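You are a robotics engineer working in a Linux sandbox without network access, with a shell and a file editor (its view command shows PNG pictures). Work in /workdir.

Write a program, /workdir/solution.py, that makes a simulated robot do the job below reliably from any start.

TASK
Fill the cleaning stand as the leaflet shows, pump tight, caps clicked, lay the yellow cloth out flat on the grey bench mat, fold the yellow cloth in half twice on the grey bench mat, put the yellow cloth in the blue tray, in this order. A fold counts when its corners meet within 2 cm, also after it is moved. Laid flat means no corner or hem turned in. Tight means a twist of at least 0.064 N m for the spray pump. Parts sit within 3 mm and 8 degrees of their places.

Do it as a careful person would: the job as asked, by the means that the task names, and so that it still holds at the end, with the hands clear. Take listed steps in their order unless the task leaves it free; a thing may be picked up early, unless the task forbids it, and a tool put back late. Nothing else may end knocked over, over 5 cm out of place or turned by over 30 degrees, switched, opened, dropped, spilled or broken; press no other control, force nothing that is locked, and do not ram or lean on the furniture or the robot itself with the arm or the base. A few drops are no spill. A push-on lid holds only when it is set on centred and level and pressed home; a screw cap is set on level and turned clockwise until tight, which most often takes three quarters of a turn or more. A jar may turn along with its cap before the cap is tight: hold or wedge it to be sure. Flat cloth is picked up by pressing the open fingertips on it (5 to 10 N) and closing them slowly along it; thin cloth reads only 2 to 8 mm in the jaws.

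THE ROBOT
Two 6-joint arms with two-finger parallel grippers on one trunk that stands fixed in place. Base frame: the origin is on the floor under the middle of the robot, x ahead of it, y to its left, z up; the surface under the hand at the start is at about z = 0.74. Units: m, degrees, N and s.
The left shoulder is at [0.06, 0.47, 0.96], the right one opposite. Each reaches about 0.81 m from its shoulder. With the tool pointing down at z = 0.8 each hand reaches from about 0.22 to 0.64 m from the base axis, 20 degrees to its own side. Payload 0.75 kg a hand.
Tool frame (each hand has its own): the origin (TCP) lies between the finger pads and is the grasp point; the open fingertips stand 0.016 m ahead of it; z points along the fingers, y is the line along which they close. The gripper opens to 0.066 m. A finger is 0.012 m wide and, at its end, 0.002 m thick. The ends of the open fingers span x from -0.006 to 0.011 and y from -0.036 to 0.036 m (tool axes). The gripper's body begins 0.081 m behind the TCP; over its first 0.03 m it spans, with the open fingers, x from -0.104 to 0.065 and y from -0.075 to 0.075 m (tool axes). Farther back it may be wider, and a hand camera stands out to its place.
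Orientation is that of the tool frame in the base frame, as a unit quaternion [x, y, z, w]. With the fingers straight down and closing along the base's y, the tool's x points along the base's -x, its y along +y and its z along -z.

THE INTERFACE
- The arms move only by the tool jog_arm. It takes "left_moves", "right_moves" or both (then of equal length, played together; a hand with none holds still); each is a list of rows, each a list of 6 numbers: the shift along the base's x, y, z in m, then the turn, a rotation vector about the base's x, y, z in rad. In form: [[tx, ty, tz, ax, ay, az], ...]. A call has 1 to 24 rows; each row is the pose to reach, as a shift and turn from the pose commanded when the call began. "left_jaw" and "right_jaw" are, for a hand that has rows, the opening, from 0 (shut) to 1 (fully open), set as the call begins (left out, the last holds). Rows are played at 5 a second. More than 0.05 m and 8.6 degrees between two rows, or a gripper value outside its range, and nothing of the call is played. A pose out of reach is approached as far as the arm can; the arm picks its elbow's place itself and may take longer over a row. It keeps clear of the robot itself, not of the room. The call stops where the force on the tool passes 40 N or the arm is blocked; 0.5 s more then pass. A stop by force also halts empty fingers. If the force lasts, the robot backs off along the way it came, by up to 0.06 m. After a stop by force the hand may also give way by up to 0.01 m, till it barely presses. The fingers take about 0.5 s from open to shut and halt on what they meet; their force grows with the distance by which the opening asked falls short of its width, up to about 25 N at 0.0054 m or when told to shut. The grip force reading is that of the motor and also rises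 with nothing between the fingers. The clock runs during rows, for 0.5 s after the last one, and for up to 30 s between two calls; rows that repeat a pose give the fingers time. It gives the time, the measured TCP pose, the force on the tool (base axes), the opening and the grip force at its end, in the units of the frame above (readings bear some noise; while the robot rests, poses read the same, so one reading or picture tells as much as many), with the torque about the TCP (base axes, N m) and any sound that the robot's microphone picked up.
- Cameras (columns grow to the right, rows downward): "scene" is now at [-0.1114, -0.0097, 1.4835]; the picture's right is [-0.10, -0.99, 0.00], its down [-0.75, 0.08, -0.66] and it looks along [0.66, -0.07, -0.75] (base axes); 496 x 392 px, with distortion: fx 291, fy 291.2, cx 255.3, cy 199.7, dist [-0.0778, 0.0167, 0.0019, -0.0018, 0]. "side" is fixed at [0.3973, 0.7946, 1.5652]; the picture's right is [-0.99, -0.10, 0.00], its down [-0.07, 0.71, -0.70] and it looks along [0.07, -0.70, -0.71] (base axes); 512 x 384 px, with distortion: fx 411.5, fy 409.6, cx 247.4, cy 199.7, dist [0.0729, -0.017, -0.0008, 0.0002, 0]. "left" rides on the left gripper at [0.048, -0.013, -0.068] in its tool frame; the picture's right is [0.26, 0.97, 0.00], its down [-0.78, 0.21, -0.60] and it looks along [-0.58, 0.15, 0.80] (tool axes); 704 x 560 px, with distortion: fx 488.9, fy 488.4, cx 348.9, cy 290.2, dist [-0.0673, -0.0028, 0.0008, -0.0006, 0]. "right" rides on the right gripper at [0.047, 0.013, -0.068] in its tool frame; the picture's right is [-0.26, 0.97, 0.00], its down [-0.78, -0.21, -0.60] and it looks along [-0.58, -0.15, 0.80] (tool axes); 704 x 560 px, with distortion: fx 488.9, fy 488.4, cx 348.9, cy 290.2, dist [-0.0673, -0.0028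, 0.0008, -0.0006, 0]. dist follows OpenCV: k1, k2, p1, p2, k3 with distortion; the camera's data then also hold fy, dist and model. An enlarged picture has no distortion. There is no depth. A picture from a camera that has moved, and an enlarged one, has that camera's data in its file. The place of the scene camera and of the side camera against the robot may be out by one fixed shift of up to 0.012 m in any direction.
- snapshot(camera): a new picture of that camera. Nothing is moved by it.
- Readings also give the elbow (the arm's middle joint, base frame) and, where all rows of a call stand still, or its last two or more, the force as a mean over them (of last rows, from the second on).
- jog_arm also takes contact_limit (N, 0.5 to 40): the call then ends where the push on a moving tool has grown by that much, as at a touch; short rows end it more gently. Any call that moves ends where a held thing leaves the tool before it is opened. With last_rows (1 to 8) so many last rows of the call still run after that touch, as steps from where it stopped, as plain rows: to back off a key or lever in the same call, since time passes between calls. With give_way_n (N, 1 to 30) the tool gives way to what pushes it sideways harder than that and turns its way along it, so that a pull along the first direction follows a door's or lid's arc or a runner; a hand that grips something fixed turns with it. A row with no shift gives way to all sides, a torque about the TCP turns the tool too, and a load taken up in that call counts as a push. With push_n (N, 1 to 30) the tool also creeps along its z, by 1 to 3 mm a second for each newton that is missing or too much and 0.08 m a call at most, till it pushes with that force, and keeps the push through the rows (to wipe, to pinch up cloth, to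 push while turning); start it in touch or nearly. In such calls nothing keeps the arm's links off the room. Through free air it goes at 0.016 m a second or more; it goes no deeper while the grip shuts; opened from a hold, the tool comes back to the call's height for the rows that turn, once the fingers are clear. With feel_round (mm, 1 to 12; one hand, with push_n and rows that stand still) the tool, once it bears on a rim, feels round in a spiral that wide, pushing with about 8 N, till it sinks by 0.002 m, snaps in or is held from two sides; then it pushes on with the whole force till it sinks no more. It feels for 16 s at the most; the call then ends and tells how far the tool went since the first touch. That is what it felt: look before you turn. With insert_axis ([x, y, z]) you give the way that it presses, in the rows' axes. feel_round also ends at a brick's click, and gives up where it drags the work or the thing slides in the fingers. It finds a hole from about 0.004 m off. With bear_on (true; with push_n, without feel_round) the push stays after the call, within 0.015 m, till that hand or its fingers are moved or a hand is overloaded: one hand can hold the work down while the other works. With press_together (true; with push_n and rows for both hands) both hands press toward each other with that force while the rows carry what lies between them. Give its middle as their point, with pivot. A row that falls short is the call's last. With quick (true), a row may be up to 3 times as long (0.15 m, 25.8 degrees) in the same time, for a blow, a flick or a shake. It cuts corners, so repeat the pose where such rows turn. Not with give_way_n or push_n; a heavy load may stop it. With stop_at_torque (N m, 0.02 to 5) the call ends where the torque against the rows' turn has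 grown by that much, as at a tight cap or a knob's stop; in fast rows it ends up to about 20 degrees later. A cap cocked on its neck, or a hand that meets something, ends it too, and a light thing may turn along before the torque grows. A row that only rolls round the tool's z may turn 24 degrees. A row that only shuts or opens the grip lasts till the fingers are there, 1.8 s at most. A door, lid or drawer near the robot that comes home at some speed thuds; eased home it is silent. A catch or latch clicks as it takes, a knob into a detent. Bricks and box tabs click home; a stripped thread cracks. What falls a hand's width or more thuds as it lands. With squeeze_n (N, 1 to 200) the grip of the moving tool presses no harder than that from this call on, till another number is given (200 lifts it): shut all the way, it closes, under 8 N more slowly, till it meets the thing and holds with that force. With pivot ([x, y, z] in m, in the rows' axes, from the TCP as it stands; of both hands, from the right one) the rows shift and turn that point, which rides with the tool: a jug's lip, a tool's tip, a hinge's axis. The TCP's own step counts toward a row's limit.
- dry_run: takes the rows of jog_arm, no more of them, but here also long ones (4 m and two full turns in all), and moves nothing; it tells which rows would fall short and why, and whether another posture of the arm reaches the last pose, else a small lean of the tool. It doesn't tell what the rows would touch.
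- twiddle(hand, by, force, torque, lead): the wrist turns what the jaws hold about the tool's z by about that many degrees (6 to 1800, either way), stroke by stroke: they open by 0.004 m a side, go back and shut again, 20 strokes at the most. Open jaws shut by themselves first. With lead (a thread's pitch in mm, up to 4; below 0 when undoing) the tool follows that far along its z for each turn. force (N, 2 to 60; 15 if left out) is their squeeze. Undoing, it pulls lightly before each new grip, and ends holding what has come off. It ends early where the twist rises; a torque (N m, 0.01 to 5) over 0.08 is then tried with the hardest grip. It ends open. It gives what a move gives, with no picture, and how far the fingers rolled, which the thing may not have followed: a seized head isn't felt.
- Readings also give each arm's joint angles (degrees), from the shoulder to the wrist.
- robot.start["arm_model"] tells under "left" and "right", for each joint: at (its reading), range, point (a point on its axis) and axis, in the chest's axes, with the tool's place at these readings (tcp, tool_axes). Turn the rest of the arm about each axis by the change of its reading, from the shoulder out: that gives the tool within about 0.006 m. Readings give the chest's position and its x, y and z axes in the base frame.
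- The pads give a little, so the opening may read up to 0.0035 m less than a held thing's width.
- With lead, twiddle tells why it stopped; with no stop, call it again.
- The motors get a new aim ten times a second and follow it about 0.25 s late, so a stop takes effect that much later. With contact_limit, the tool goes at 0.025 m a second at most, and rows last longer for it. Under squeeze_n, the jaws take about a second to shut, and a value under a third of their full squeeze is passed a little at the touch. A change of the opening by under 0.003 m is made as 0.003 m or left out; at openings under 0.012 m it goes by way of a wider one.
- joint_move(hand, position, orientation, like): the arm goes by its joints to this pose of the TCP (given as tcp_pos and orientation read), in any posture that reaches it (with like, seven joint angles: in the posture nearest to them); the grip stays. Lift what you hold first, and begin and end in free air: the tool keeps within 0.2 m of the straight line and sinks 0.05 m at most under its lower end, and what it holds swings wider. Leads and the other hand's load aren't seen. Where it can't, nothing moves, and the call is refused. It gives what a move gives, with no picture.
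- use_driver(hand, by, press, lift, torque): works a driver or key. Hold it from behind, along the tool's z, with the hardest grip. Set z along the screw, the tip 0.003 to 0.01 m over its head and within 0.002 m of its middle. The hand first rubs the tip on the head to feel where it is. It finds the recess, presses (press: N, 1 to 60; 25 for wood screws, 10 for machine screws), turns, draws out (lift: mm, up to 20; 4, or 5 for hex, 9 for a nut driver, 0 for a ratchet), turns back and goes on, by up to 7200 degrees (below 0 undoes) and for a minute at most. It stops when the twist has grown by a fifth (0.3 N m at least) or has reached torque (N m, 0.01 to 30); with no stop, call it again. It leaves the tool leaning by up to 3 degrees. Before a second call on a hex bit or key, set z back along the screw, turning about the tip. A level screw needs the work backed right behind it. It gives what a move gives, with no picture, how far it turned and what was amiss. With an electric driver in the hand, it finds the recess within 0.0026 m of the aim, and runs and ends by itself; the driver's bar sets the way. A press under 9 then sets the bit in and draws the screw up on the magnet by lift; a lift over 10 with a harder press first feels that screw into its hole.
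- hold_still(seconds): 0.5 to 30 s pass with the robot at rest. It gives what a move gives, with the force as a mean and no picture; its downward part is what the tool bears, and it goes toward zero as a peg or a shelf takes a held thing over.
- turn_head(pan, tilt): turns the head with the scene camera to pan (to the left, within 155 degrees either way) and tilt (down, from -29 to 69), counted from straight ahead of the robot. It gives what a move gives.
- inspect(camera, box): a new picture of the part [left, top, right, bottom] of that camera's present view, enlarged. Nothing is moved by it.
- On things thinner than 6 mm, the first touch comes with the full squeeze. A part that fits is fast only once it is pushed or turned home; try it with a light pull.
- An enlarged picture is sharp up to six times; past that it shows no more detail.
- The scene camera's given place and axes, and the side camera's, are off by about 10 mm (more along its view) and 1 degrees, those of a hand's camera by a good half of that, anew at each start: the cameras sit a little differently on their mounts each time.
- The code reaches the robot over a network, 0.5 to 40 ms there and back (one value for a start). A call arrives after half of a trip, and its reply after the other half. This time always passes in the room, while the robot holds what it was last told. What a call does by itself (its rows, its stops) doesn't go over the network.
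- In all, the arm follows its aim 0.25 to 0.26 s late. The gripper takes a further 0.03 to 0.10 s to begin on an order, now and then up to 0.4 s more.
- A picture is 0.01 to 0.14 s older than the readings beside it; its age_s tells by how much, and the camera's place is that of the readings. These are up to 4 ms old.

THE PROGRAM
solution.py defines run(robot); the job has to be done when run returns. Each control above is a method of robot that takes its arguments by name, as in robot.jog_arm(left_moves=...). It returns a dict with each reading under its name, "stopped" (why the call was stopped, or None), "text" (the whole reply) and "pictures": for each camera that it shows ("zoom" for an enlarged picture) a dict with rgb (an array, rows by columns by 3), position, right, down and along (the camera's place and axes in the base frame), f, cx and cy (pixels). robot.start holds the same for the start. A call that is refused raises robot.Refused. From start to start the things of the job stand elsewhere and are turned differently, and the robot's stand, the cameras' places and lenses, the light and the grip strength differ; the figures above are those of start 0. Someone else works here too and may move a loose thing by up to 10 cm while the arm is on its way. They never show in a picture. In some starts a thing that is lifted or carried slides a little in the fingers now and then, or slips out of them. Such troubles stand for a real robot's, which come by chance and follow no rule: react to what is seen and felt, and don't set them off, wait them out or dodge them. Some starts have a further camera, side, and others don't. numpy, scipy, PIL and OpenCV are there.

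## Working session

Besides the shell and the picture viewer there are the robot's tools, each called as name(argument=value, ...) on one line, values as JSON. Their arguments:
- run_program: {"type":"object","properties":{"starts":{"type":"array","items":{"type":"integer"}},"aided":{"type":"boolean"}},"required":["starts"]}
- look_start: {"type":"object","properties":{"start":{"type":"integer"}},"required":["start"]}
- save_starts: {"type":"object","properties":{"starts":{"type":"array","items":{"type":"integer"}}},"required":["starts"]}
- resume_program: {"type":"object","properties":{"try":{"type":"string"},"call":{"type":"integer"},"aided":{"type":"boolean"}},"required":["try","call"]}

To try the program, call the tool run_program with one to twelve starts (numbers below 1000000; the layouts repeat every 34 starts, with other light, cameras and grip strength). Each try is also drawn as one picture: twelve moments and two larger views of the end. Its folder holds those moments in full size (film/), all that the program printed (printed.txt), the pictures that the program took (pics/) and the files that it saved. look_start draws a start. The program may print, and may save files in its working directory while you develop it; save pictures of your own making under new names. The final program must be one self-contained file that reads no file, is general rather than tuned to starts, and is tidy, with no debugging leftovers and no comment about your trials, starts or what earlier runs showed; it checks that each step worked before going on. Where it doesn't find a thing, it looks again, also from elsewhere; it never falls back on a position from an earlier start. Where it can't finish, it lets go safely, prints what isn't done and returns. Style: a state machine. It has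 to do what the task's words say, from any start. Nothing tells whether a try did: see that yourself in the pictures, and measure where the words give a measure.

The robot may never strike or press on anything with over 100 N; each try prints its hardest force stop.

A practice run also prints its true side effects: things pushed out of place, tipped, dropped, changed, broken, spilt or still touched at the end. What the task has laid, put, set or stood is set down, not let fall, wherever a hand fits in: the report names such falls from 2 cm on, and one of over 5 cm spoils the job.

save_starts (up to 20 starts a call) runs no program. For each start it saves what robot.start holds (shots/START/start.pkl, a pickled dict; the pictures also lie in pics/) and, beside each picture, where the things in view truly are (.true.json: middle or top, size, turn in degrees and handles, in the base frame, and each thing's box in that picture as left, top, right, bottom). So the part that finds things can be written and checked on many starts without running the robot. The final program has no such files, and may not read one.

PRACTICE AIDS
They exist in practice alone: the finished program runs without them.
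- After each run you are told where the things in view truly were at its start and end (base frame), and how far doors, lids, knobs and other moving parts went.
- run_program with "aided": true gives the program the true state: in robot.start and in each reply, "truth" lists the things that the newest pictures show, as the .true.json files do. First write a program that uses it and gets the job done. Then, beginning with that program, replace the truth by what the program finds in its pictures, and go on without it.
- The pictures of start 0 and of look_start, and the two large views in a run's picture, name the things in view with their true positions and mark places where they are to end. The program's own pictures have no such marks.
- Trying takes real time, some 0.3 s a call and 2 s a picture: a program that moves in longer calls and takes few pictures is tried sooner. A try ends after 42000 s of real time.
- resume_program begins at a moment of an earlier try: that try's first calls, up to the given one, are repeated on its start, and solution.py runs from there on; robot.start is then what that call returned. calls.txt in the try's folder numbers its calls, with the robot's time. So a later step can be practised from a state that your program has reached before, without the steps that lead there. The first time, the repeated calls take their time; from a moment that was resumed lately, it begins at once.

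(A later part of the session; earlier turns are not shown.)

```bash
cd /workdir; cat parts/p75_stand.py
```

```text
# ---------------------------------------------------------------- filling the stand

CLICK_FORCES = (9, 15, 21, 27, 33, 39)
COLLAR_GRIP = 0.0645, 0.011, 0.001
THREAD_LEAD, THREAD_TRAVEL = 0.0028 / (360 * DEG), 0.0045
STROKE_STEP, TURN_BETWEEN_LOOKS = 8 * DEG, 400 * DEG
TIGHT_TWIST, BOTTLE_PLAY = 0.15, 0.006
NUDGES = np.array([[0, 0, 0], [0, 0, 0], [1, 1, 0], [-1, -1, 0], [1, -1, 0], [-1, 1, 0]]) * MM


def seat_of(name, base):
    return base.pose * Pose(np.r_[HOLES.get(name, (0, 0))[:2], MOUNTS[name][1]] * MM, np.eye(3))


def entry_of(name):
    return (MOUNTS[name][2] - MOUNTS[name][1]) * MM


def wobble(shift, rise, tilt):
    return twists(np.diag([shift, shift, rise]), np.eye(3)[:2] * tilt)


class Fitter(Mover):
    """Picks the parts up and mounts them."""

    def __init__(self, bench):
        super().__init__(bench)
        self.hand, self.load, self.origin = "left", None, None

    @property
    def arm(self):
        return self.cell.arms[self.hand]

    def use(self, hand):
        self.park(set(HANDS) - {hand})
        self.hand = hand

    def glide(self, *legs):
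        """Go straight from pose to pose; each leg is a pose and the length of the rows that lead to it."""
        starts = [self.arm.pose] + [pose for pose, _ in legs]
        self.cell.follow({self.hand: [pose for start, (end, step) in zip(starts, legs)
                                      for pose in straight(self.hand, start, end, step)]})

    def plan(self, name):
        """The next transfer of a part, and whether it leads to the part's seat."""
        start, end = self.bench.things[name].pose, seat_of(name, self.bench.things[MOUNTS[name][0]])
        end = Pose(end.p, np.eye(3))
        direct = self.planner.transfer(name, start, end, entry_of(name))
        if direct and direct.cost < 90:
            return direct, True
        relay = self.planner.relay(name, start, end, entry_of(name))
        if not direct and not relay:
            raise Trouble(f"no grip on the {name} is within reach")
        return (relay, False) if relay and (not direct or relay.cost < direct.cost) else (direct, True)

    def hover_over(self, grip, tool, gap):
        """Go near a part with open fingers, and look whether and exactly where it is; returns the tool pose to suit."""
        name = grip.name
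        thing = self.bench.things[name]
        before = thing.pose
        self.travel({self.hand: tool * HOVER}, grip.opening(gap))
        views, others = [self.cell.view(self.hand)], self.bench.others(name)
        found = Thing(thing.shape, before)
        if name in self.bench.mounted:
            edges = fit_edges(found, views, wobble(1.5 * MM, 1.5 * MM, 2 * DEG), others)
        else:
            edges = home_in(found, views, others)
        note("  hover", name, edges, before.offset_to(found.pose)[:3] * 1e3)
        if edges < (0.35 if name in self.bench.mounted else 0.52):
            self.bench.forget(name)
            raise Trouble(f"the {name} is not where it was")
        thing.pose = found.pose
        tool = (found.pose * before.inverse() * tool if is_lying(thing)
                else tool.shifted(found.point(grip.height) - before.world(UP * grip.height)))
        if self.bench.arm_room(self.hand, tool, self.arm.width, [name, MOUNTS[name][0]][:1 + (MOUNTS[name][0] in PARTS)]) < -MM:
            raise Trouble(f"the {name} needs another grip")
        return tool

    def reach_round(self, grip, tool):
        """Bring the open fingers round a part."""
        self.glide((tool.toward(tool * HOVER, 0.25), 0.025), (tool, 0.008))
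        note("  at", self.arm.pose.offset_to(tool)[:3] * 1e3)
        if length(self.arm.pose.p - tool.p) > 0.007:
            raise Trouble(f"the fingers did not get round the {grip.name}")

    def close_on(self, grip, squeeze):
        opening = self.arm.width
        self.cell.grip({self.hand: 0}, 2, squeeze_n=squeeze)
        note("  width", self.arm.width * 1e3, grip.width * 1e3)
        if not 0.65 * grip.width < self.arm.width < grip.width + 0.004:
            self.let_go(opening)
            raise Trouble(f"the fingers did not close on the {grip.name}")

    def pick(self, transfer):
        grip = transfer.grip
        self.use(transfer.hand)
        self.reach_round(grip, self.hover_over(grip, transfer.pick.tool, transfer.pick.gap))
        self.close_on(grip, grip.part.squeeze)
        part = self.bench.things.pop(grip.name)
        axis = self.arm.pose.R.T @ part.pose.R[:, 2] * [1, 0, 1]
        middle = self.arm.pose.local(part.point(grip.height)) * [1, 0, 1]
        grip.held = Pose(middle - unit(axis) * grip.height, turn_between(grip.held.R[:, 2], axis) @ grip.held.R)
        self.load, self.origin = grip, self.arm.pose
        self.glide((self.arm.pose.shifted(UP * 0.03), 0.012))
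        self.check_hold()

    def check_hold(self):
        grip = self.load
        if self.arm.width < grip.width * 0.4:
            self.load = None
            raise Trouble(f"the {grip.name} has slipped out of the fingers")

    def carry(self, goal):
        self.travel({self.hand: goal}, load=self.load)
        self.check_hold()

    def let_go(self, width):
        """Open the fingers and draw them back."""
        self.cell.grip({self.hand: width}, squeeze_n=200)
        self.load = None
        clear = self.arm.pose * HOVER
        self.glide((self.arm.pose.toward(clear, 0.3), 0.01), (clear, 0.025))
        if not self.arm.anchored:
            self.cell.anchor(self.hand, clear)

    def set_down(self, tool, place):
        """Put the load down at a place on the bench, with the tool about at that pose."""
        grip = self.load
        self.carry(tool.shifted(UP * 0.028))
        self.refit_load([self.cell.view(self.hand)])
        self.glide((self.tool_for(place).shifted(-UP * 0.002), 0.007))
        self.let_go(grip.opening(0.012))
        self.bench.things[grip.name] = Thing(grip.part.shape, place)
        if home_in(self.bench.things[grip.name], [self.cell.view(self.hand)], self.bench.others(grip.name)) < 0.45:
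            self.bench.forget(grip.name)
            raise Trouble(f"the {grip.name} did not stay where it was put")

    def put_back(self):
        """Put the load, if there is one, down where it was taken; one try, after which the fingers open."""
        grip, origin = self.load, self.origin
        if grip:
            self.origin = None
            if origin:
                self.carry(origin.shifted(UP * 0.028))
                self.glide((origin, 0.007))
            self.let_go(grip.opening(0.012))

    def tool_for(self, place):
        """The tool pose, turned as little as may be, that holds the load's axis on that of the place."""
        held, tool = self.load.held, self.arm.pose
        R = turn_between(tool.R @ held.R[:, 2], place.R[:, 2]) @ tool.R
        return Pose(place.p - R @ held.p, R)

    def refit_load(self, views):
        """Find how the part sits in the fingers now."""
        grip, held, tool, others = self.load, self.load.held, self.arm.pose, self.bench.others()
        thing, pivot = Thing(grip.part.shape, tool * held), tool.R @ held.R[:, 2] * grip.height
        x, y, z = tool.R.T
        freedom = twists([x * 1.5 * MM, y * 0.5 * MM, z * 1.5 * MM], [y * 2.5 * DEG, x * 0.7 * DEG, z * 0.7 * DEG], pivot)
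        edges = fit_edges(thing, views, freedom, others)
        if edges < 0.6:
            other = Thing(thing.shape, tool * held)
            for step in (2.0, 1.0):
                steps = np.arange(-6, 7)[:, None] * step
                take_best(other, views, grid_of(twists(steps * x * MM), twists(steps * z * MM),
                                                twists(turns=steps * y * 2 * DEG, about=pivot)), others, step * MM)
            edges, thing = max((edges, thing), (fit_edges(other, views, freedom, others) - 0.03, other), key=lambda pair: pair[0])
        note("  in hand", edges, (tool.inverse() * thing.pose).p * 1e3 - held.p * 1e3,
             angle_between(thing.pose.R[:, 2], tool.R @ held.R[:, 2]) / DEG)
        grip.held = tool.inverse() * thing.pose

    def sight_seat(self):
        """Look at the held part and its seat together; returns the seat as the hand's camera has it."""
        bench, name = self.bench, self.load.name
        base_name = MOUNTS[name][0]
        base = bench.things[base_name]
        rim = seat_of(name, base).p + UP * entry_of(name)
        views = [self.cell.view(self.hand), self.cell.view("scene", rim + UP * 0.02, 0.07)]
        others = bench.others(base_name) + [Thing(PARTS[name].shape, self.arm.pose * self.load.held)]
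        if base_name != "stand":
            note("  base", fit_edges(base, views, wobble(0.7 * MM, 0.5 * MM, 1 * DEG), others))
        near = Thing(base.shape, base.pose)
        e1 = fit_edges(near, views[:1], twists(np.diag([1.5, 1.5, 0.5]) * MM), others)
        far = Thing(base.shape, near.pose)
        e2 = fit_edges(far, views[1:], twists(views[1].pose.R.T[:2] * 2 * MM), others)
        note("  sight", e1, e2, (near.pose.p - base.pose.p) * 1e3, (far.pose.p - near.pose.p) * 1e3)
        views[1].pose = views[1].pose.shifted(near.pose.p - far.pose.p)
        self.refit_load(views)
        return seat_of(name, near)

    def insert(self):
        """Lower the load into its seat; where it lands on the rim, lift it, look and try again."""
        entry = entry_of(self.load.name)
        caught = max(entry - 0.008, 0)
        self.cell.heard = ""
        for nudge in NUDGES:
            seat = self.sight_seat()
            goal = self.tool_for(Pose(seat.p + nudge, np.eye(3)))
            self.glide((goal.shifted(UP * (entry + 0.006)), 0.008), (goal.shifted(UP * caught), 0.004))
            note("  caught", goal.shifted(UP * caught).offset_to(self.arm.pose)[:3] * 1e3)
            if self.arm.pose.p[2] < goal.p[2] + caught + 0.005:
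                self.glide((goal.shifted(-UP * 0.0015), 0.005))
                note("  in", goal.offset_to(self.arm.pose)[:3] * 1e3)
                if self.arm.pose.p[2] < goal.p[2] + 0.005:
                    return seat
            self.glide((goal.shifted(UP * (entry + 0.012)), 0.008))
            self.check_hold()
        raise Trouble(f"the {self.load.name} does not go into its place")

    def press_home(self, name):
        """Press on the cap with the shut fingertips, harder and harder, till it clicks; returns whether it did."""
        cap, R = self.bench.things[name], self.arm.pose.R
        tips = np.concatenate(finger_pieces(0)[:2]) @ R.T
        weights = np.exp((tips[:, 2].min() - tips[:, 2]) / (0.7 * MM))
        touch = Pose(cap.point(cap.shape.height) - weights @ tips / weights.sum(), R)
        self.travel({self.hand: touch.shifted(UP * 0.025)}, 0)
        self.cell.heard = ""
        self.glide((touch.shifted(UP * 0.008), 0.008), (touch.shifted(-UP * 0.001), 0.003))
        rest = self.arm.aim
        for force in CLICK_FORCES:
            if "snap" not in self.cell.heard and self.arm.anchored and self.arm.force[2] < 33:
                self.cell.play({self.hand: [rest + self.arm.pushing(-UP * force)] * 2})
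                note("  press", force, (self.arm.pose.p - touch.p) * 1e3, self.arm.force)
        self.glide((self.arm.pose.shifted(UP * 0.02), 0.008))
        self.let_go(0.04)
        return "snap" in self.cell.heard

    def sight_mounted(self, name, seat):
        """The part, as the cameras see it on or about its seat, and the share of its edges that show."""
        views = [self.cell.view(self.hand), self.cell.view("scene", seat.p + UP * 0.04, 0.07)]
        thing, others, axis = Thing(PARTS[name].shape, seat), self.bench.others(name), seat.R[:, 2]
        take_best(thing, views, twists(np.outer(np.arange(-8 if name == "spray pump" else -2, 9) * MM, axis)), others)
        edges = fit_edges(thing, views, wobble(1 * MM, 1.5 * MM, 2.5 * DEG), others)
        if edges < 0.55:
            other, leans = Thing(thing.shape, seat), np.arange(-24, 25, 4)[:, None] * DEG
            take_best(other, views, grid_of(twists(np.outer(np.arange(0, 26, 3) * MM, axis)),
                                            *(twists(turns=leans * way, about=axis * 0.012) for way in np.eye(3)[:2])),
                      others, 2 * MM)
            rival = fit_edges(other, views, wobble(2 * MM, 2 * MM, 3 * DEG), others)
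            if rival > edges + 0.08:
                return other, rival
        return thing, edges

    def check_mount(self, name, seat):
        """Look whether the part sits in its place; if it leans or stands proud there, note how."""
        thing, edges = self.sight_mounted(name, seat)
        off = thing.pose.p - seat.p
        note("  mounted", name, edges, off * 1e3, angle_between(thing.pose.R[:, 2], UP) / DEG)
        if edges < 0.4:
            self.bench.forget(name)
            raise Trouble(f"the {name} is not in its place")
        self.bench.things[name] = thing
        if length(off[:2]) > 0.004 or off[2] > 0.005 or angle_between(thing.pose.R[:, 2], UP) > 7 * DEG:
            self.bench.mounted.discard(name)
            raise Trouble(f"the {name} does not sit right")
        if name in HOLES:
            thing.pose.p[2] = seat.p[2]
        self.bench.mounted.add(name)

    def screwing_stroke(self):
        """A grip on the pump's collar from above, and the longest clockwise run of tool poses that is clear."""
        pump, best = self.bench.things["spray pump"], (0, None, None)
        for lean in (0, 6, 12, 18):
            grip = Grip("spray pump", lean * DEG, *COLLAR_GRIP)
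            tools = [Pose(pump.point(grip.height) - UP * grip.height, rot_z(-yaw)) * grip.held.inverse()
                     for yaw in np.arange(0, 2 * np.pi, STROKE_STEP)]
            clear = [all(within_reach("left", pose) and self.bench.arm_room(
                "left", pose, grip.opening(0.014), ["spray pump", "spray bottle"]) > 0.003 for pose in (tool, tool * HOVER))
                for tool in tools]
            for fits, run in itertools.groupby(zip(clear * 2, tools * 2), key=lambda pair: pair[0]):
                run = [tool for _, tool in run]
                if fits and len(run) - lean > best[0]:
                    best = len(run) - lean, grip, run
        if not best[1]:
            raise Trouble("the hand has no room to turn the pump")
        return best[1:]

    def twist(self, tools, wedge):
        """Turn the held pump through these poses, pushing it aside so that the bottle jams in its hole.

        Returns how far it turned, and whether the twist stopped the hand twice running.
        """
        arm = self.arm
        side = np.cross(unit(at_height(tools[0].p - SHOULDER[self.hand], 0)), UP)
        brace = arm.poised(side - UP) + arm.pushing(side * wedge) - inverse(self.hand, tools[0])
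        aims = [inverse(self.hand, tool.shifted(side * BOTTLE_PLAY)) + brace for tool in tools]
        row, stops = 0, 0
        while row < len(aims) - 1 and stops < 2:
            self.cell.play({self.hand: [aims[row]] * 2})
            note("  braced", row, tools[row].offset_to(arm.pose)[:3] * 1e3, arm.force, arm.width)
            stopped = self.cell.play({self.hand: aims[row + 1:]}, stop_at_torque=TIGHT_TWIST)
            before, row = row, max(row + 1, np.argmin([abs(aim[5] - arm.q[5]) for aim in aims])) if stopped else len(aims) - 1
            stops = 1 + stops * (row - before < 8) if stopped else 0
            note("  twisted", row, stops, tools[row].offset_to(arm.pose)[:3] * 1e3, arm.force, arm.width)
            probe("twist")
            if arm.width < 0.015:
                raise Trouble("the pump has slipped out of the fingers")
        self.glide((tools[row].shifted(UP * (arm.pose.p[2] - tools[row].p[2])), 0.01))
        return row, stops == 2

    def tighten(self, wedge):
        """Screw the pump on, stroke by stroke, till the twist rises; returns whether it did."""
        self.use("left")
        grip, tools = self.screwing_stroke()
        first = self.hover_over(grip, tools[0], 0.014)
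        tools = [tool.shifted(first.p - tools[0].p) for tool in tools]
        turned = 0
        while True:
            self.reach_round(grip, tools[0])
            self.close_on(grip, 20)
            row, tight = self.twist(tools, wedge)
            turned += row * STROKE_STEP
            if tight or turned > TURN_BETWEEN_LOOKS:
                self.let_go(grip.opening(0.014))
                return tight
            self.cell.grip({self.hand: grip.opening(0.014)})
            self.cell.follow({self.hand: [tool.toward(tool * HOVER, 0.2) for tool in tools[row::-1]]})
            tools = [tool.shifted(-UP * THREAD_LEAD * row * STROKE_STEP) for tool in tools]

    def screwed_down(self):
        """How far the pump has gone down the bottle's neck."""
        seat = seat_of("spray pump", self.bench.things["spray bottle"])
        self.check_mount("spray pump", seat)
        return seat.p[2] - self.bench.things["spray pump"].pose.p[2]
```

```bash
cd /workdir; cat parts/p80_outline.py parts/p85_cloth.py
```

```text
# ---------------------------------------------------------------- seeing the cloth

CLOTH_SIDE, LAYER = 0.30, 0.003
OUTLINE_STEP = 0.002


def cloth_mask(view):
    """The pixels of the largest yellow patch."""
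    redness, blueness, bright = np.moveaxis(tones(view), -1, 0)
    yellow = (blueness < -0.4) & (redness > -0.15) & (redness < 0.1 - 0.22 * blueness) & (bright > -1.8)
    yellow = cv2.morphologyEx(yellow.astype(np.uint8), cv2.MORPH_OPEN, np.ones((3, 3)))
    count, labels, stats, _ = cv2.connectedComponentsWithStats(yellow)
    if count < 2 or stats[1:, cv2.CC_STAT_AREA].max() < 300:
        raise Trouble("the cloth is not in sight")
    return ndimage.binary_fill_holes(labels == 1 + stats[1:, cv2.CC_STAT_AREA].argmax())


class Corner:
    """A corner of the cloth's outline: where it is, the ways along its two edges, and how like a sewn corner it is."""

    def __init__(self, points, shown, index):
        self.index, self.place = index, points[index]
        near, far = (points.take(index + np.array([steps, -steps]), 0, mode="wrap") for steps in (5, 22))
        self.edges = unit(far - near)
        self.inward = unit(self.edges.sum(0))
        tip_angle, angle = angle_between(*(near - self.place)), angle_between(*(far - self.place))
        self.quality = ramp(tip_angle, 140 * DEG, 100 * DEG) * ramp(angle, 135 * DEG, 100 * DEG)
        self.quality *= shown.take(index + np.arange(-10, 11), mode="wrap").all()


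class Outline:
    """The cloth's outline, anticlockwise, as one picture shows it if the cloth lies so many layers high."""

    def __init__(self, view, layers=1):
        self.view, self.mask = view, cloth_mask(view)
        contours = cv2.findContours(self.mask.astype(np.uint8), cv2.RETR_EXTERNAL, cv2.CHAIN_APPROX_NONE)[0]
        pixels = ndimage.gaussian_filter1d(max(contours, key=len)[:, 0].astype(float), 1.2, 0, mode="wrap")
        points = view.on_level(pixels, TABLE + layers * LAYER)
        area = np.cross(points, np.roll(points, -1, 0))[:, 2].sum() / 2
        points, self.area = points[::int(np.sign(area))], abs(area)
        run = np.r_[0, np.cumsum(length(np.diff(points, axis=0)))]
        self.points = np.array([np.interp(np.arange(0, run[-1], OUTLINE_STEP), run, axis) for axis in points.T]).T
        self.shown = view.shows(view.project(self.points), 3)
        self.middle = (self.points.min(0) + self.points.max(0)) / 2
        bend = sum(self.bends(steps) for steps in (4, 8, 14)) / 3
        peaks = np.flatnonzero((bend == ndimage.maximum_filter1d(bend, 25, mode="wrap")) & (bend > 35 * DEG))
        self.corners = [Corner(self.points, self.shown, index) for index in peaks]

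    def bends(self, steps):
        """How far the outline turns left at each point, taken over so many steps either way."""
        before, after = self.points - np.roll(self.points, steps, 0), np.roll(self.points, -steps, 0) - self.points
        return np.arctan2(np.cross(before, after)[:, 2], (before * after).sum(1))

    def run_between(self, first, second):
        """The length of the outline from one corner on to the other."""
        return (second.index - first.index) % len(self.points) * OUTLINE_STEP

    def quad(self):
        """The four outermost points: near left, near right, far right, far left."""
        skew = cv2.minAreaRect(self.points[:, :2].astype(np.float32))[2]
        skew = ((skew + 45) % 90 - 45) * DEG
        return np.array([self.points[(self.points @ heading(skew + way * DEG)).argmax()] for way in (135, 225, 315, 45)])

    def height_on_ray(self, eye, point):
        """Where the ray from another eye to a point of the table first meets this picture's cloth, from below; or None."""
        ray = point + np.outer(np.arange(0, 0.07, 0.002), (eye - point) / (eye - point)[2])
        pixels = self.view.project(ray)
        meets = self.view.pick(self.mask, pixels) & self.view.shows(pixels)
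        return ray[meets.argmax()] if meets.any() else None


def corner_near(outlines, place, inward, reach):
    """Where the outlines have a corner that opens that way, within reach of the place; or None."""
    found = [corner.place for outline in outlines for corner in outline.corners
             if corner.quality > 0.15 and length(corner.place - place) < reach and corner.inward @ inward > 0.8]
    return np.mean(found, 0) if found else None


def sides_of(quad):
    """The lengths of the near, right, far and left side."""
    return length(np.roll(quad, -1, 0) - quad)


def area_of(quad):
    return length(np.cross(quad[2] - quad[0], quad[3] - quad[1])) / 2


# ---------------------------------------------------------------- handling the cloth

TIP = Pose(FINGERTIP, np.eye(3))
PEEK = Pose([0.05, 0, -0.09], np.eye(3))
LEANS = [np.eye(3)] + [turn(heading(way * DEG) * angle * DEG) for angle in range(4, 61, 4) for way in range(0, 360, 24)]
SIDE = {"left": 1, "right": -1}
INSET, HELD_HEM, HANGING = 0.015, 0.025, 0.32
AHEAD, LEFT = np.eye(3)[:2]


class Pinch:
    """A place at which to take the cloth: the spot between the fingertips and the way into the cloth from there."""

    def __init__(self, spot, inward, layers=1, opening=0.04):
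        self.spot, self.inward, self.layers, self.opening = at_height(spot, TABLE), inward, layers, opening
        self.cost, self.tool = np.inf, None

    def tool_at(self, yaw, tilt):
        """The tool with its open fingertips on the table, the outer one lower by the cloth's thickness."""
        R = tool_down(yaw, tilt)
        closing = R[:, 1] * np.sign(R[:, 1] @ self.inward)
        R = turn(np.cross(closing, UP) * (self.layers * LAYER - 0.001) / self.opening) @ R
        return Pose(at_height(self.spot - R @ FINGERTIP, TABLE + fingertip_drop(R, self.opening)), R)


def arms_gap(poses, width):
    if len(poses) < 2:
        return np.inf
    left, right = (arm_skin(hand, poses[hand], width) for hand in HANDS)
    return cKDTree(left).query(right)[0].min()


class Folder(Mover):
    """Spreads, folds and puts away the cloth."""

    def __init__(self, bench):
        super().__init__(bench)
        self.holding = []
        self.open_side = LEFT
        self.chance = np.random.default_rng(0)

    def look(self, layers=1):
        """The cloth's whole outline, with the hands out of the way."""
        self.park()
        rough = Outline(self.cell.view("scene"))
        view = self.cell.view("scene", rough.points, 0.04)
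        self.bench.mark_cloth([view])
        return Outline(view, layers)

    def work_place(self):
        """The middle of the near hem, for a cloth that lies clear of the things and near to both hands."""
        bench = self.bench
        square = np.array([[x, y, 0.01] for x in np.linspace(0, CLOTH_SIDE, 16) for y in np.linspace(-1, 1, 16) * CLOTH_SIDE / 2])
        nearest, tray = max(bench.mat_point(0.008, 0)[0], PLATFORM_EDGE[0] + 0.085), bench.things["tray"].pose.p
        places = [np.array([nearest + x, tray[1] + y, TABLE]) for x in (0, 0.01) for y in np.arange(0.24, 0.42, 0.005)]
        return max(places, key=lambda place: min(bench.room(square + place, ["cloth"]).min(), 0.04)
                   - 0.05 * abs(place[1]) + 0.02 * place[0])

    def plan_pinch(self, hand, pinch, most_skew, end=None):
        """Give the pinch the best tool pose there is; end is a place and a turn that the wrist has to get to."""
        ways = [(abs(tilt) + 0.5 * abs(skew), bearing(pinch.inward) + (skew + flip) * DEG, tilt * DEG)
                for skew in range(-most_skew, most_skew + 1, 15) for flip in (-90, 90) for tilt in range(-24, 37, 4)]
        for cost, yaw, tilt in sorted(ways):
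            tool = pinch.tool_at(yaw, tilt)
            if cost < pinch.cost and all(within_reach(hand, pose, 20 * DEG) for pose in (tool, tool * PEEK)):
                cost += posture_cost(hand, tool)
                if end:
                    last = Pose(end[0], rot_z(end[1]) @ tool.R)
                    first_roll, last_roll = inverse(hand, tool)[5], inverse(hand, last)[5]
                    cost += abs(last_roll) / DEG / 10 + 1000 * (abs(last_roll) > 150 * DEG or abs(last_roll - first_roll) > np.pi)
                if cost < min(pinch.cost, 500):
                    room = self.bench.arm_room(hand, tool, pinch.opening, ["cloth"])
                    cost += 15 * (room < 0.005)
                    if room > 0.001 and cost < pinch.cost:
                        pinch.cost, pinch.tool = cost, tool
        return pinch

    def held_at(self, hand, tip, R):
        """The tool with its fingertips there that leans least from R, within reach and clear of the things."""
        for lean in LEANS:
            pose = Pose(tip, lean @ R) * TIP.inverse()
            if within_reach(hand, pose, 22 * DEG) and self.bench.arm_room(hand, pose, 0.025, ["cloth"]) > 0.003:
                return pose
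        raise Trouble(f"the {hand} hand cannot hold the cloth where it has to")

    def posed(self, pinches, tips, turning=0.0):
        """Tool poses that have the pinched spots at these places, turned by that much."""
        poses = {hand: self.held_at(hand, tips[hand], rot_z(turning) @ pinch.tool.R) for hand, pinch in pinches.items()}
        if arms_gap(poses, 0.01) < 0.025:
            raise Trouble("the hands would come too near each other")
        return poses

    def sweep(self, waypoints, step=0.03):
        """Lead the fingertips straight from one set of tool poses to the next, and check that they keep the cloth."""
        arms = self.cell.arms
        paths = {hand: [arms[hand].pose] for hand in waypoints[0]}
        for poses in waypoints:
            legs = {hand: (path[-1] * TIP, poses[hand] * TIP) for hand, path in paths.items()}
            count = max(len(eased(start.offset_to(end), step)) for start, end in legs.values())
            for hand, (start, end) in legs.items():
                paths[hand] += [start.toward(end, (k + 1) / count) * TIP.inverse() for k in range(count)]
        self.cell.follow({hand: path[1:] for hand, path in paths.items()})
        note("  swept", [(hand, (arms[hand].pose.p - path[-1].p) * 1e3, arms[hand].width) for hand, path in paths.items()])
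        if any(arms[hand].width < 0.0008 for hand in self.holding):
            raise Trouble("the cloth has slipped out of the fingers")

    def peek(self, pinches):
        """Go above the pinches with open fingers; returns the outline that each hand's camera sees."""
        self.park(set(HANDS) - set(pinches))
        self.travel({hand: pinch.tool * PEEK for hand, pinch in pinches.items()}, JAW_SPAN)
        return {hand: Outline(self.cell.view(hand), pinch.layers) for hand, pinch in pinches.items()}

    def take(self, pinches):
        """Press the open fingertips on the cloth, close them along it and lift it a little."""
        cell, arms = self.cell, self.cell.arms
        above = [{hand: pinch.tool.shifted(UP * z) for hand, pinch in pinches.items()} for z in (0.07, 0.02, 0.001, 0.035)]
        cell.move_both(above[0], 0.03, {hand: pinch.opening for hand, pinch in pinches.items()}, squeeze_n=200)
        self.sweep(above[1:2], 0.02)
        self.sweep(above[2:3], 0.008)
        pressing = list(pinches)
        for _ in range(4):
            before = {hand: arms[hand].pose.p[2] for hand in pressing}
            cell.play({hand: [arms[hand].aim + arms[hand].pushing(-UP * 4)] for hand in pressing})
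            note("  press", [(hand, (arms[hand].pose.p - pinches[hand].tool.p) * 1e3, arms[hand].force) for hand in pressing])
            pressing = [hand for hand in pressing if arms[hand].force[2] < 12 and
                        (before[hand] - arms[hand].pose.p[2] > 0.0015 or arms[hand].pose.p[2] > pinches[hand].tool.p[2] + 0.002)]
            if not pressing:
                break
        self.holding = list(pinches)
        for share in (0.65, 0.3, 0):
            cell.grip({hand: pinch.opening * share for hand, pinch in pinches.items()}, 1 if share else 2)
        note("  pinched", [(hand, (arms[hand].pose.p - pinches[hand].tool.p) * 1e3, arms[hand].width) for hand in pinches])
        self.sweep(above[3:], 0.015)
        probe("taken")

    def let_go(self, outward=np.zeros(3)):
        """Open the fingers, stroke the held hem that way, and lift them off."""
        arms, hands = self.cell.arms, self.holding
        self.holding = []
        self.cell.grip(dict.fromkeys(hands, 0.03), 2)
        tips = {hand: arms[hand].pose * TIP for hand in hands}
        self.sweep([{hand: self.held_at(hand, tip.p + shift, tip.R) for hand, tip in tips.items()}
                    for shift in (outward + UP * 0.008, outward + UP * 0.07)], 0.02)

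    def put_down(self):
        """Lower whatever is held of the cloth to the table, wherever that is, and let go of it."""
        arms = self.cell.arms
        hands, self.holding = [hand for hand in self.holding if arms[hand].width > 0.0008], []
        if hands:
            tips = {hand: arms[hand].pose * TIP for hand in hands}
            self.sweep([{hand: self.held_at(hand, at_height(tip.p, TABLE + 0.03), tip.R) for hand, tip in tips.items()}])
            self.holding = hands
            self.let_go()

    # ------------------------------------------------------------ spreading

    def open_up(self, outline, boldness):
        """Do the likeliest thing to get the cloth flat; with more boldness, unlikelier things get their turn."""
        place, corners = self.work_place(), outline.corners

        def worth(*pair):
            value = np.prod([0.15 + 0.85 * corner.quality for corner in pair])
            if len(pair) == 2:
                run = min(outline.run_between(*pair), outline.run_between(*pair[::-1]))
                value *= 0.1 + np.exp(-((run - CLOTH_SIDE) / 0.07) ** 2)
            else:
                pull = at_height(place + LEFT * 0.13 - pair[0].place, 0)
                value *= 0.2 * ramp(length(pull), 0.03, 0.1) * (1 - 0.5 * unit(pull) @ pair[0].inward) / 1.5
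            return value * np.exp(boldness * self.chance.normal())

        choices = [(corner,) for corner in corners] + [
            pair for pair in itertools.permutations(corners, 2) if 0.12 < length(pair[0].place - pair[1].place) < 0.33]
        for value, choice in sorted(((worth(*choice), choice) for choice in choices), key=lambda pair: -pair[0]):
            try:
                pinches, waypoints = (self.plan_hang if len(choice) == 2 else self.plan_drag)(place, *choice)
            except Trouble:
                continue
            note("  ACTION", value, [(c.place[:2], c.quality) for c in choice], {h: p.cost for h, p in pinches.items()}, "place", place)
            for (hand, near), corner in zip(self.peek(pinches).items(), choice):
                tip = corner.place + corner.inward * 0.006
                seen = near.height_on_ray(outline.view.pose.p, tip)
                if seen is None:
                    raise Trouble("the cloth is not where it was")
                note("  raised", hand, (seen - tip) * 1e3)
                pinches[hand].tool = pinches[hand].tool.shifted(at_height(seen - tip, 0))
            self.take(pinches)
            self.sweep(waypoints)
            if len(choice) == 2:
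                self.lay_out(pinches, place, turning_to_square(*choice))
            self.let_go(-AHEAD * 0.01)
            return
        raise Trouble("no corner of the cloth is within reach")

    def plan_drag(self, place, corner):
        """One hand draws a corner to the near left of the work place."""
        goal = place + [0.03, 0.12, 0.012]
        turning = np.clip(wrap(bearing(corner.place - goal) - bearing(corner.inward)), -70 * DEG, 70 * DEG)
        spot = corner.place + corner.inward * 0.022
        options = {hand: self.plan_pinch(hand, Pinch(spot, corner.inward, opening=0.045), 90, (goal, turning)) for hand in HANDS}
        hand = min(HANDS, key=lambda hand: options[hand].cost)
        if not options[hand].tool:
            raise Trouble("the corner is out of reach")
        pinches, rise = {hand: options[hand]}, 0.03 + 0.12 * ramp(unit(goal - spot) @ corner.inward, 0, 0.7)
        return pinches, [self.posed(pinches, {hand: spot + (goal - spot) * share + UP * z}, turning * share)
                         for share, z in ((0.2, rise), (0.6, rise), (1, 0))]

    def plan_hang(self, place, *pair):
        """Both hands lift a corner each, and bring them side by side over the work place."""
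        turning, along = turning_to_square(*pair), unit(pair[0].place - pair[1].place)
        if abs(turning) > 125 * DEG:
            raise Trouble("the arms would cross")
        pinches = {}
        for hand, corner in zip(HANDS, pair):
            square = np.cross(corner.edges[np.argmax(corner.edges @ along * -SIDE[hand])], UP)
            pinch = Pinch(corner.place + corner.inward * 0.022, square * np.sign(square @ corner.inward), opening=0.045)
            pinches[hand] = self.plan_pinch(hand, pinch, 90, (place + LEFT * SIDE[hand] * 0.135, turning))
        if not all(pinch.tool for pinch in pinches.values()) or arms_gap({hand: pinches[hand].tool for hand in HANDS}, JAW_SPAN) < 0.03:
            raise Trouble("the corners are out of reach")
        start, gap = (pinches["left"].spot + pinches["right"].spot) / 2, length(pinches["left"].spot - pinches["right"].spot)
        waypoints = []
        for share, z in ((0, 0.12), (0.3, 0.2), (0.65, 0.27), (1, HANGING)):
            middle, half = start + (place + AHEAD * 0.17 - start) * share + UP * z, (gap + max(0.19 - gap, 0) * share) / 2
            tips = {hand: middle + rot_z(turning * share) @ along * SIDE[hand] * half for hand in HANDS}
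            waypoints.append(self.posed(pinches, tips, turning * share))
        self.level_with(pinches, place, 0.135, turning, 0.02, 0.012)
        return pinches, waypoints

    def level_with(self, pinches, place, half, turning, ahead, z):
        """Tool poses for a hem that hangs square to the work place."""
        return self.posed(pinches, {hand: place + [ahead, SIDE[hand] * half, z] for hand in HANDS}, turning)

    def lay_out(self, pinches, place, turning):
        """Pull the held hem taut, and lay the hanging cloth down from its far hem toward the robot."""
        arms = self.cell.arms

        def half_gap():
            return length(np.subtract(*((arms[hand].pose * TIP).p for hand in HANDS))) / 2

        for half in np.arange(half_gap() + 0.007, 0.142, 0.007):
            self.sweep([self.level_with(pinches, place, half, turning, 0.17, HANGING)])
            note("  stretch", half * 2e3, half_gap() * 2e3, [arms[hand].force for hand in HANDS])
            if half - half_gap() > 0.004:
                break
        half = half_gap() - 0.001
        probe("hang")
        hem = np.outer(np.linspace(-1, 1, 16) * CLOTH_SIDE / 2, LEFT) + place + UP * 0.01
        for ahead in np.arange(0.37, 0.2, -0.01):
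            if self.bench.room(hem + AHEAD * ahead, ["cloth", "tray"]).min() > 0.008:
                try:
                    waypoints = [self.level_with(pinches, place, half, turning, *spot) for spot in (
                        (ahead, HANGING), (ahead - 0.02, 0.265), (ahead / 2 + 0.04, 0.165), (0.1, 0.06), (0.02, 0.012))]
                except Trouble:
                    continue
                note("  lay from", ahead)
                self.sweep(waypoints[:1])
                self.cell.grip(dict.fromkeys(HANDS, 0), 3)
                self.sweep(waypoints[1:], 0.022)
                probe("laid")
                return
        raise Trouble("there is no room to lay the cloth out")

    # ------------------------------------------------------------ folding

    def plan_fold(self, quad, shares, layers):
        """Pinches, one for each hand, at shares of the way along the quad's first side."""
        inward = unit(quad[2] + quad[3] - quad[0] - quad[1])
        pinches = {}
        for hand, share in shares.items():
            spot = quad[0] + (quad[1] - quad[0]) * share + inward * INSET
            pinch = pinches[hand] = self.plan_pinch(hand, Pinch(spot, inward, layers), 45)
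            try:
                if pinch.tool:
                    pinch.cost += angle_between(self.held_at(hand, spot + inward * 0.17 + UP * 0.012, pinch.tool.R).R[:, 2],
                                                pinch.tool.R[:, 2]) / DEG
            except Trouble:
                pinch.cost = np.inf
        return pinches

    def fold(self, quad, shares, layers):
        """Take the quad's first side, lift it so that the opposite side slides nearer, and lay it on that."""
        pinches = self.plan_fold(quad, shares, layers)
        if max(pinch.cost for pinch in pinches.values()) == np.inf:
            raise Trouble("the hem is out of reach")
        note("  FOLD", {h: (p.cost, p.spot) for h, p in pinches.items()})
        inward = unit(quad[2] + quad[3] - quad[0] - quad[1])
        self.check_hem(pinches)
        self.take(pinches)
        self.sweep([self.posed(pinches, {hand: pinch.spot + inward * 0.03 + UP * 0.19 for hand, pinch in pinches.items()})], 0.02)
        ends = self.find_far_side(quad[[3, 2]], inward, layers)
        turning = wrap(bearing(ends[1] - ends[0]) - bearing(quad[1] - quad[0]))
        way = rot_z(turning) @ inward
        spans = {hand: ends.mean(0) + rot_z(turning) @ (quad[1] - quad[0]) * (share - 0.5) for hand, share in shares.items()}
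        self.sweep([self.posed(pinches, {hand: at_height(span - way * back, TABLE + z) for hand, span in spans.items()}, turning)
                    for back, z in ((0.16, 0.11), (0.085, 0.08), (HELD_HEM, 0.006 + 2 * layers * LAYER))], 0.015)
        probe("folded")
        self.let_go(way * VARIANT["brush"])
        self.open_side = way

    def check_hem(self, pinches):
        """Look from above whether the hem runs between the fingertips as planned, and follow it if it is a little off."""
        for hand, near in self.peek(pinches).items():
            pinch = pinches[hand]
            line = pinch.spot + np.outer(np.arange(-0.04, 0.02, 0.001), pinch.inward) + UP * pinch.layers * LAYER
            on_cloth = near.view.pick(near.mask, near.view.project(line))
            off = (line[on_cloth.argmax()] - pinch.spot) @ pinch.inward + INSET
            note("  hem", hand, off * 1e3, near.view.shows(near.view.project(line)).mean())
            if abs(off) > 0.018:
                raise Trouble("the cloth is not where it was")

    def find_far_side(self, ends, inward, layers):
        """Where the ends of the side that lies on the table have slid to."""
        outlines = []
        for camera in self.holding + ["scene"]:
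            view = self.cell.view(camera, *((ends - inward * 0.1, 0.1) if camera == "scene" else ()))
            outlines.append(Outline(view, layers))
        guesses, along = ends - inward * 0.115, unit(ends[1] - ends[0])
        found = [corner_near(outlines, guess, unit(along * side - inward), 0.06) for guess, side in zip(guesses, (1, -1))]
        note("  far side", guesses.ravel() * 1e3, [f if f is None else f * 1e3 for f in found], [[(c.place[:2] * 1e3, round(c.quality, 1)) for c in o.corners] for o in outlines])
        shifts = [place - guess for place, guess in zip(found, guesses) if place is not None]
        return np.array(found) if len(shifts) == 2 else guesses + sum(shifts)

    def fold_first(self, outline):
        """Both hands bring the near hem to the far hem."""
        quad = outline.quad()
        share = INSET / sides_of(quad)[0]
        self.fold(quad, {"left": share, "right": 1 - share}, 1)

    def fold_second(self, outline):
        """One hand brings one end of the folded strip to the other."""
        options = [(np.roll(outline.quad(), -first, 0), {hand: 0.5}) for first in (1, 3) for hand in HANDS]
        self.fold(*min(options, key=lambda option: sum(pinch.cost for pinch in self.plan_fold(*option, 2).values())), 2)

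    def stow(self, outline):
        """Lift the folded cloth by its open side and lay it down in the tray."""
        quad, tray = outline.quad(), self.bench.things["tray"].pose
        middles = (quad + np.roll(quad, -1, 0)) / 2
        edge = middles[(middles @ self.open_side).argmax()]
        inward = unit(quad.mean(0) - edge)
        way = max((tray.R @ heading(k * np.pi / 2) for k in range(4)), key=lambda way: -way @ inward)
        turning = wrap(bearing(-way) - bearing(inward))
        pinches = {"right": self.plan_pinch("right", Pinch(edge + inward * 0.02, inward, 4, 0.05), 30)}
        if not pinches["right"].tool:
            raise Trouble("the folded cloth is out of reach")
        waypoints = [self.posed(pinches, {"right": pinches["right"].spot + inward * 0.09 + UP * 0.18})]
        waypoints += [self.posed(pinches, {"right": tray.p + way * along + UP * z}, turning)
                      for along, z in ((-0.09, 0.18), (-0.08, 0.115), (0.005, 0.055), (0.045, 0.022))]
        self.check_hem(pinches)
        self.take(pinches)
        self.sweep(waypoints[:1], 0.02)
        probe("stack up")
        self.sweep(waypoints[1:], 0.02)
        probe("stack down")
        self.let_go()
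        self.open_side = way


VARIANT = {"brush": 0.0}


def turning_to_square(left, right):
    """How far two corners have to be turned to lie side by side."""
    return wrap(np.pi / 2 - bearing(left.place - right.place))
```

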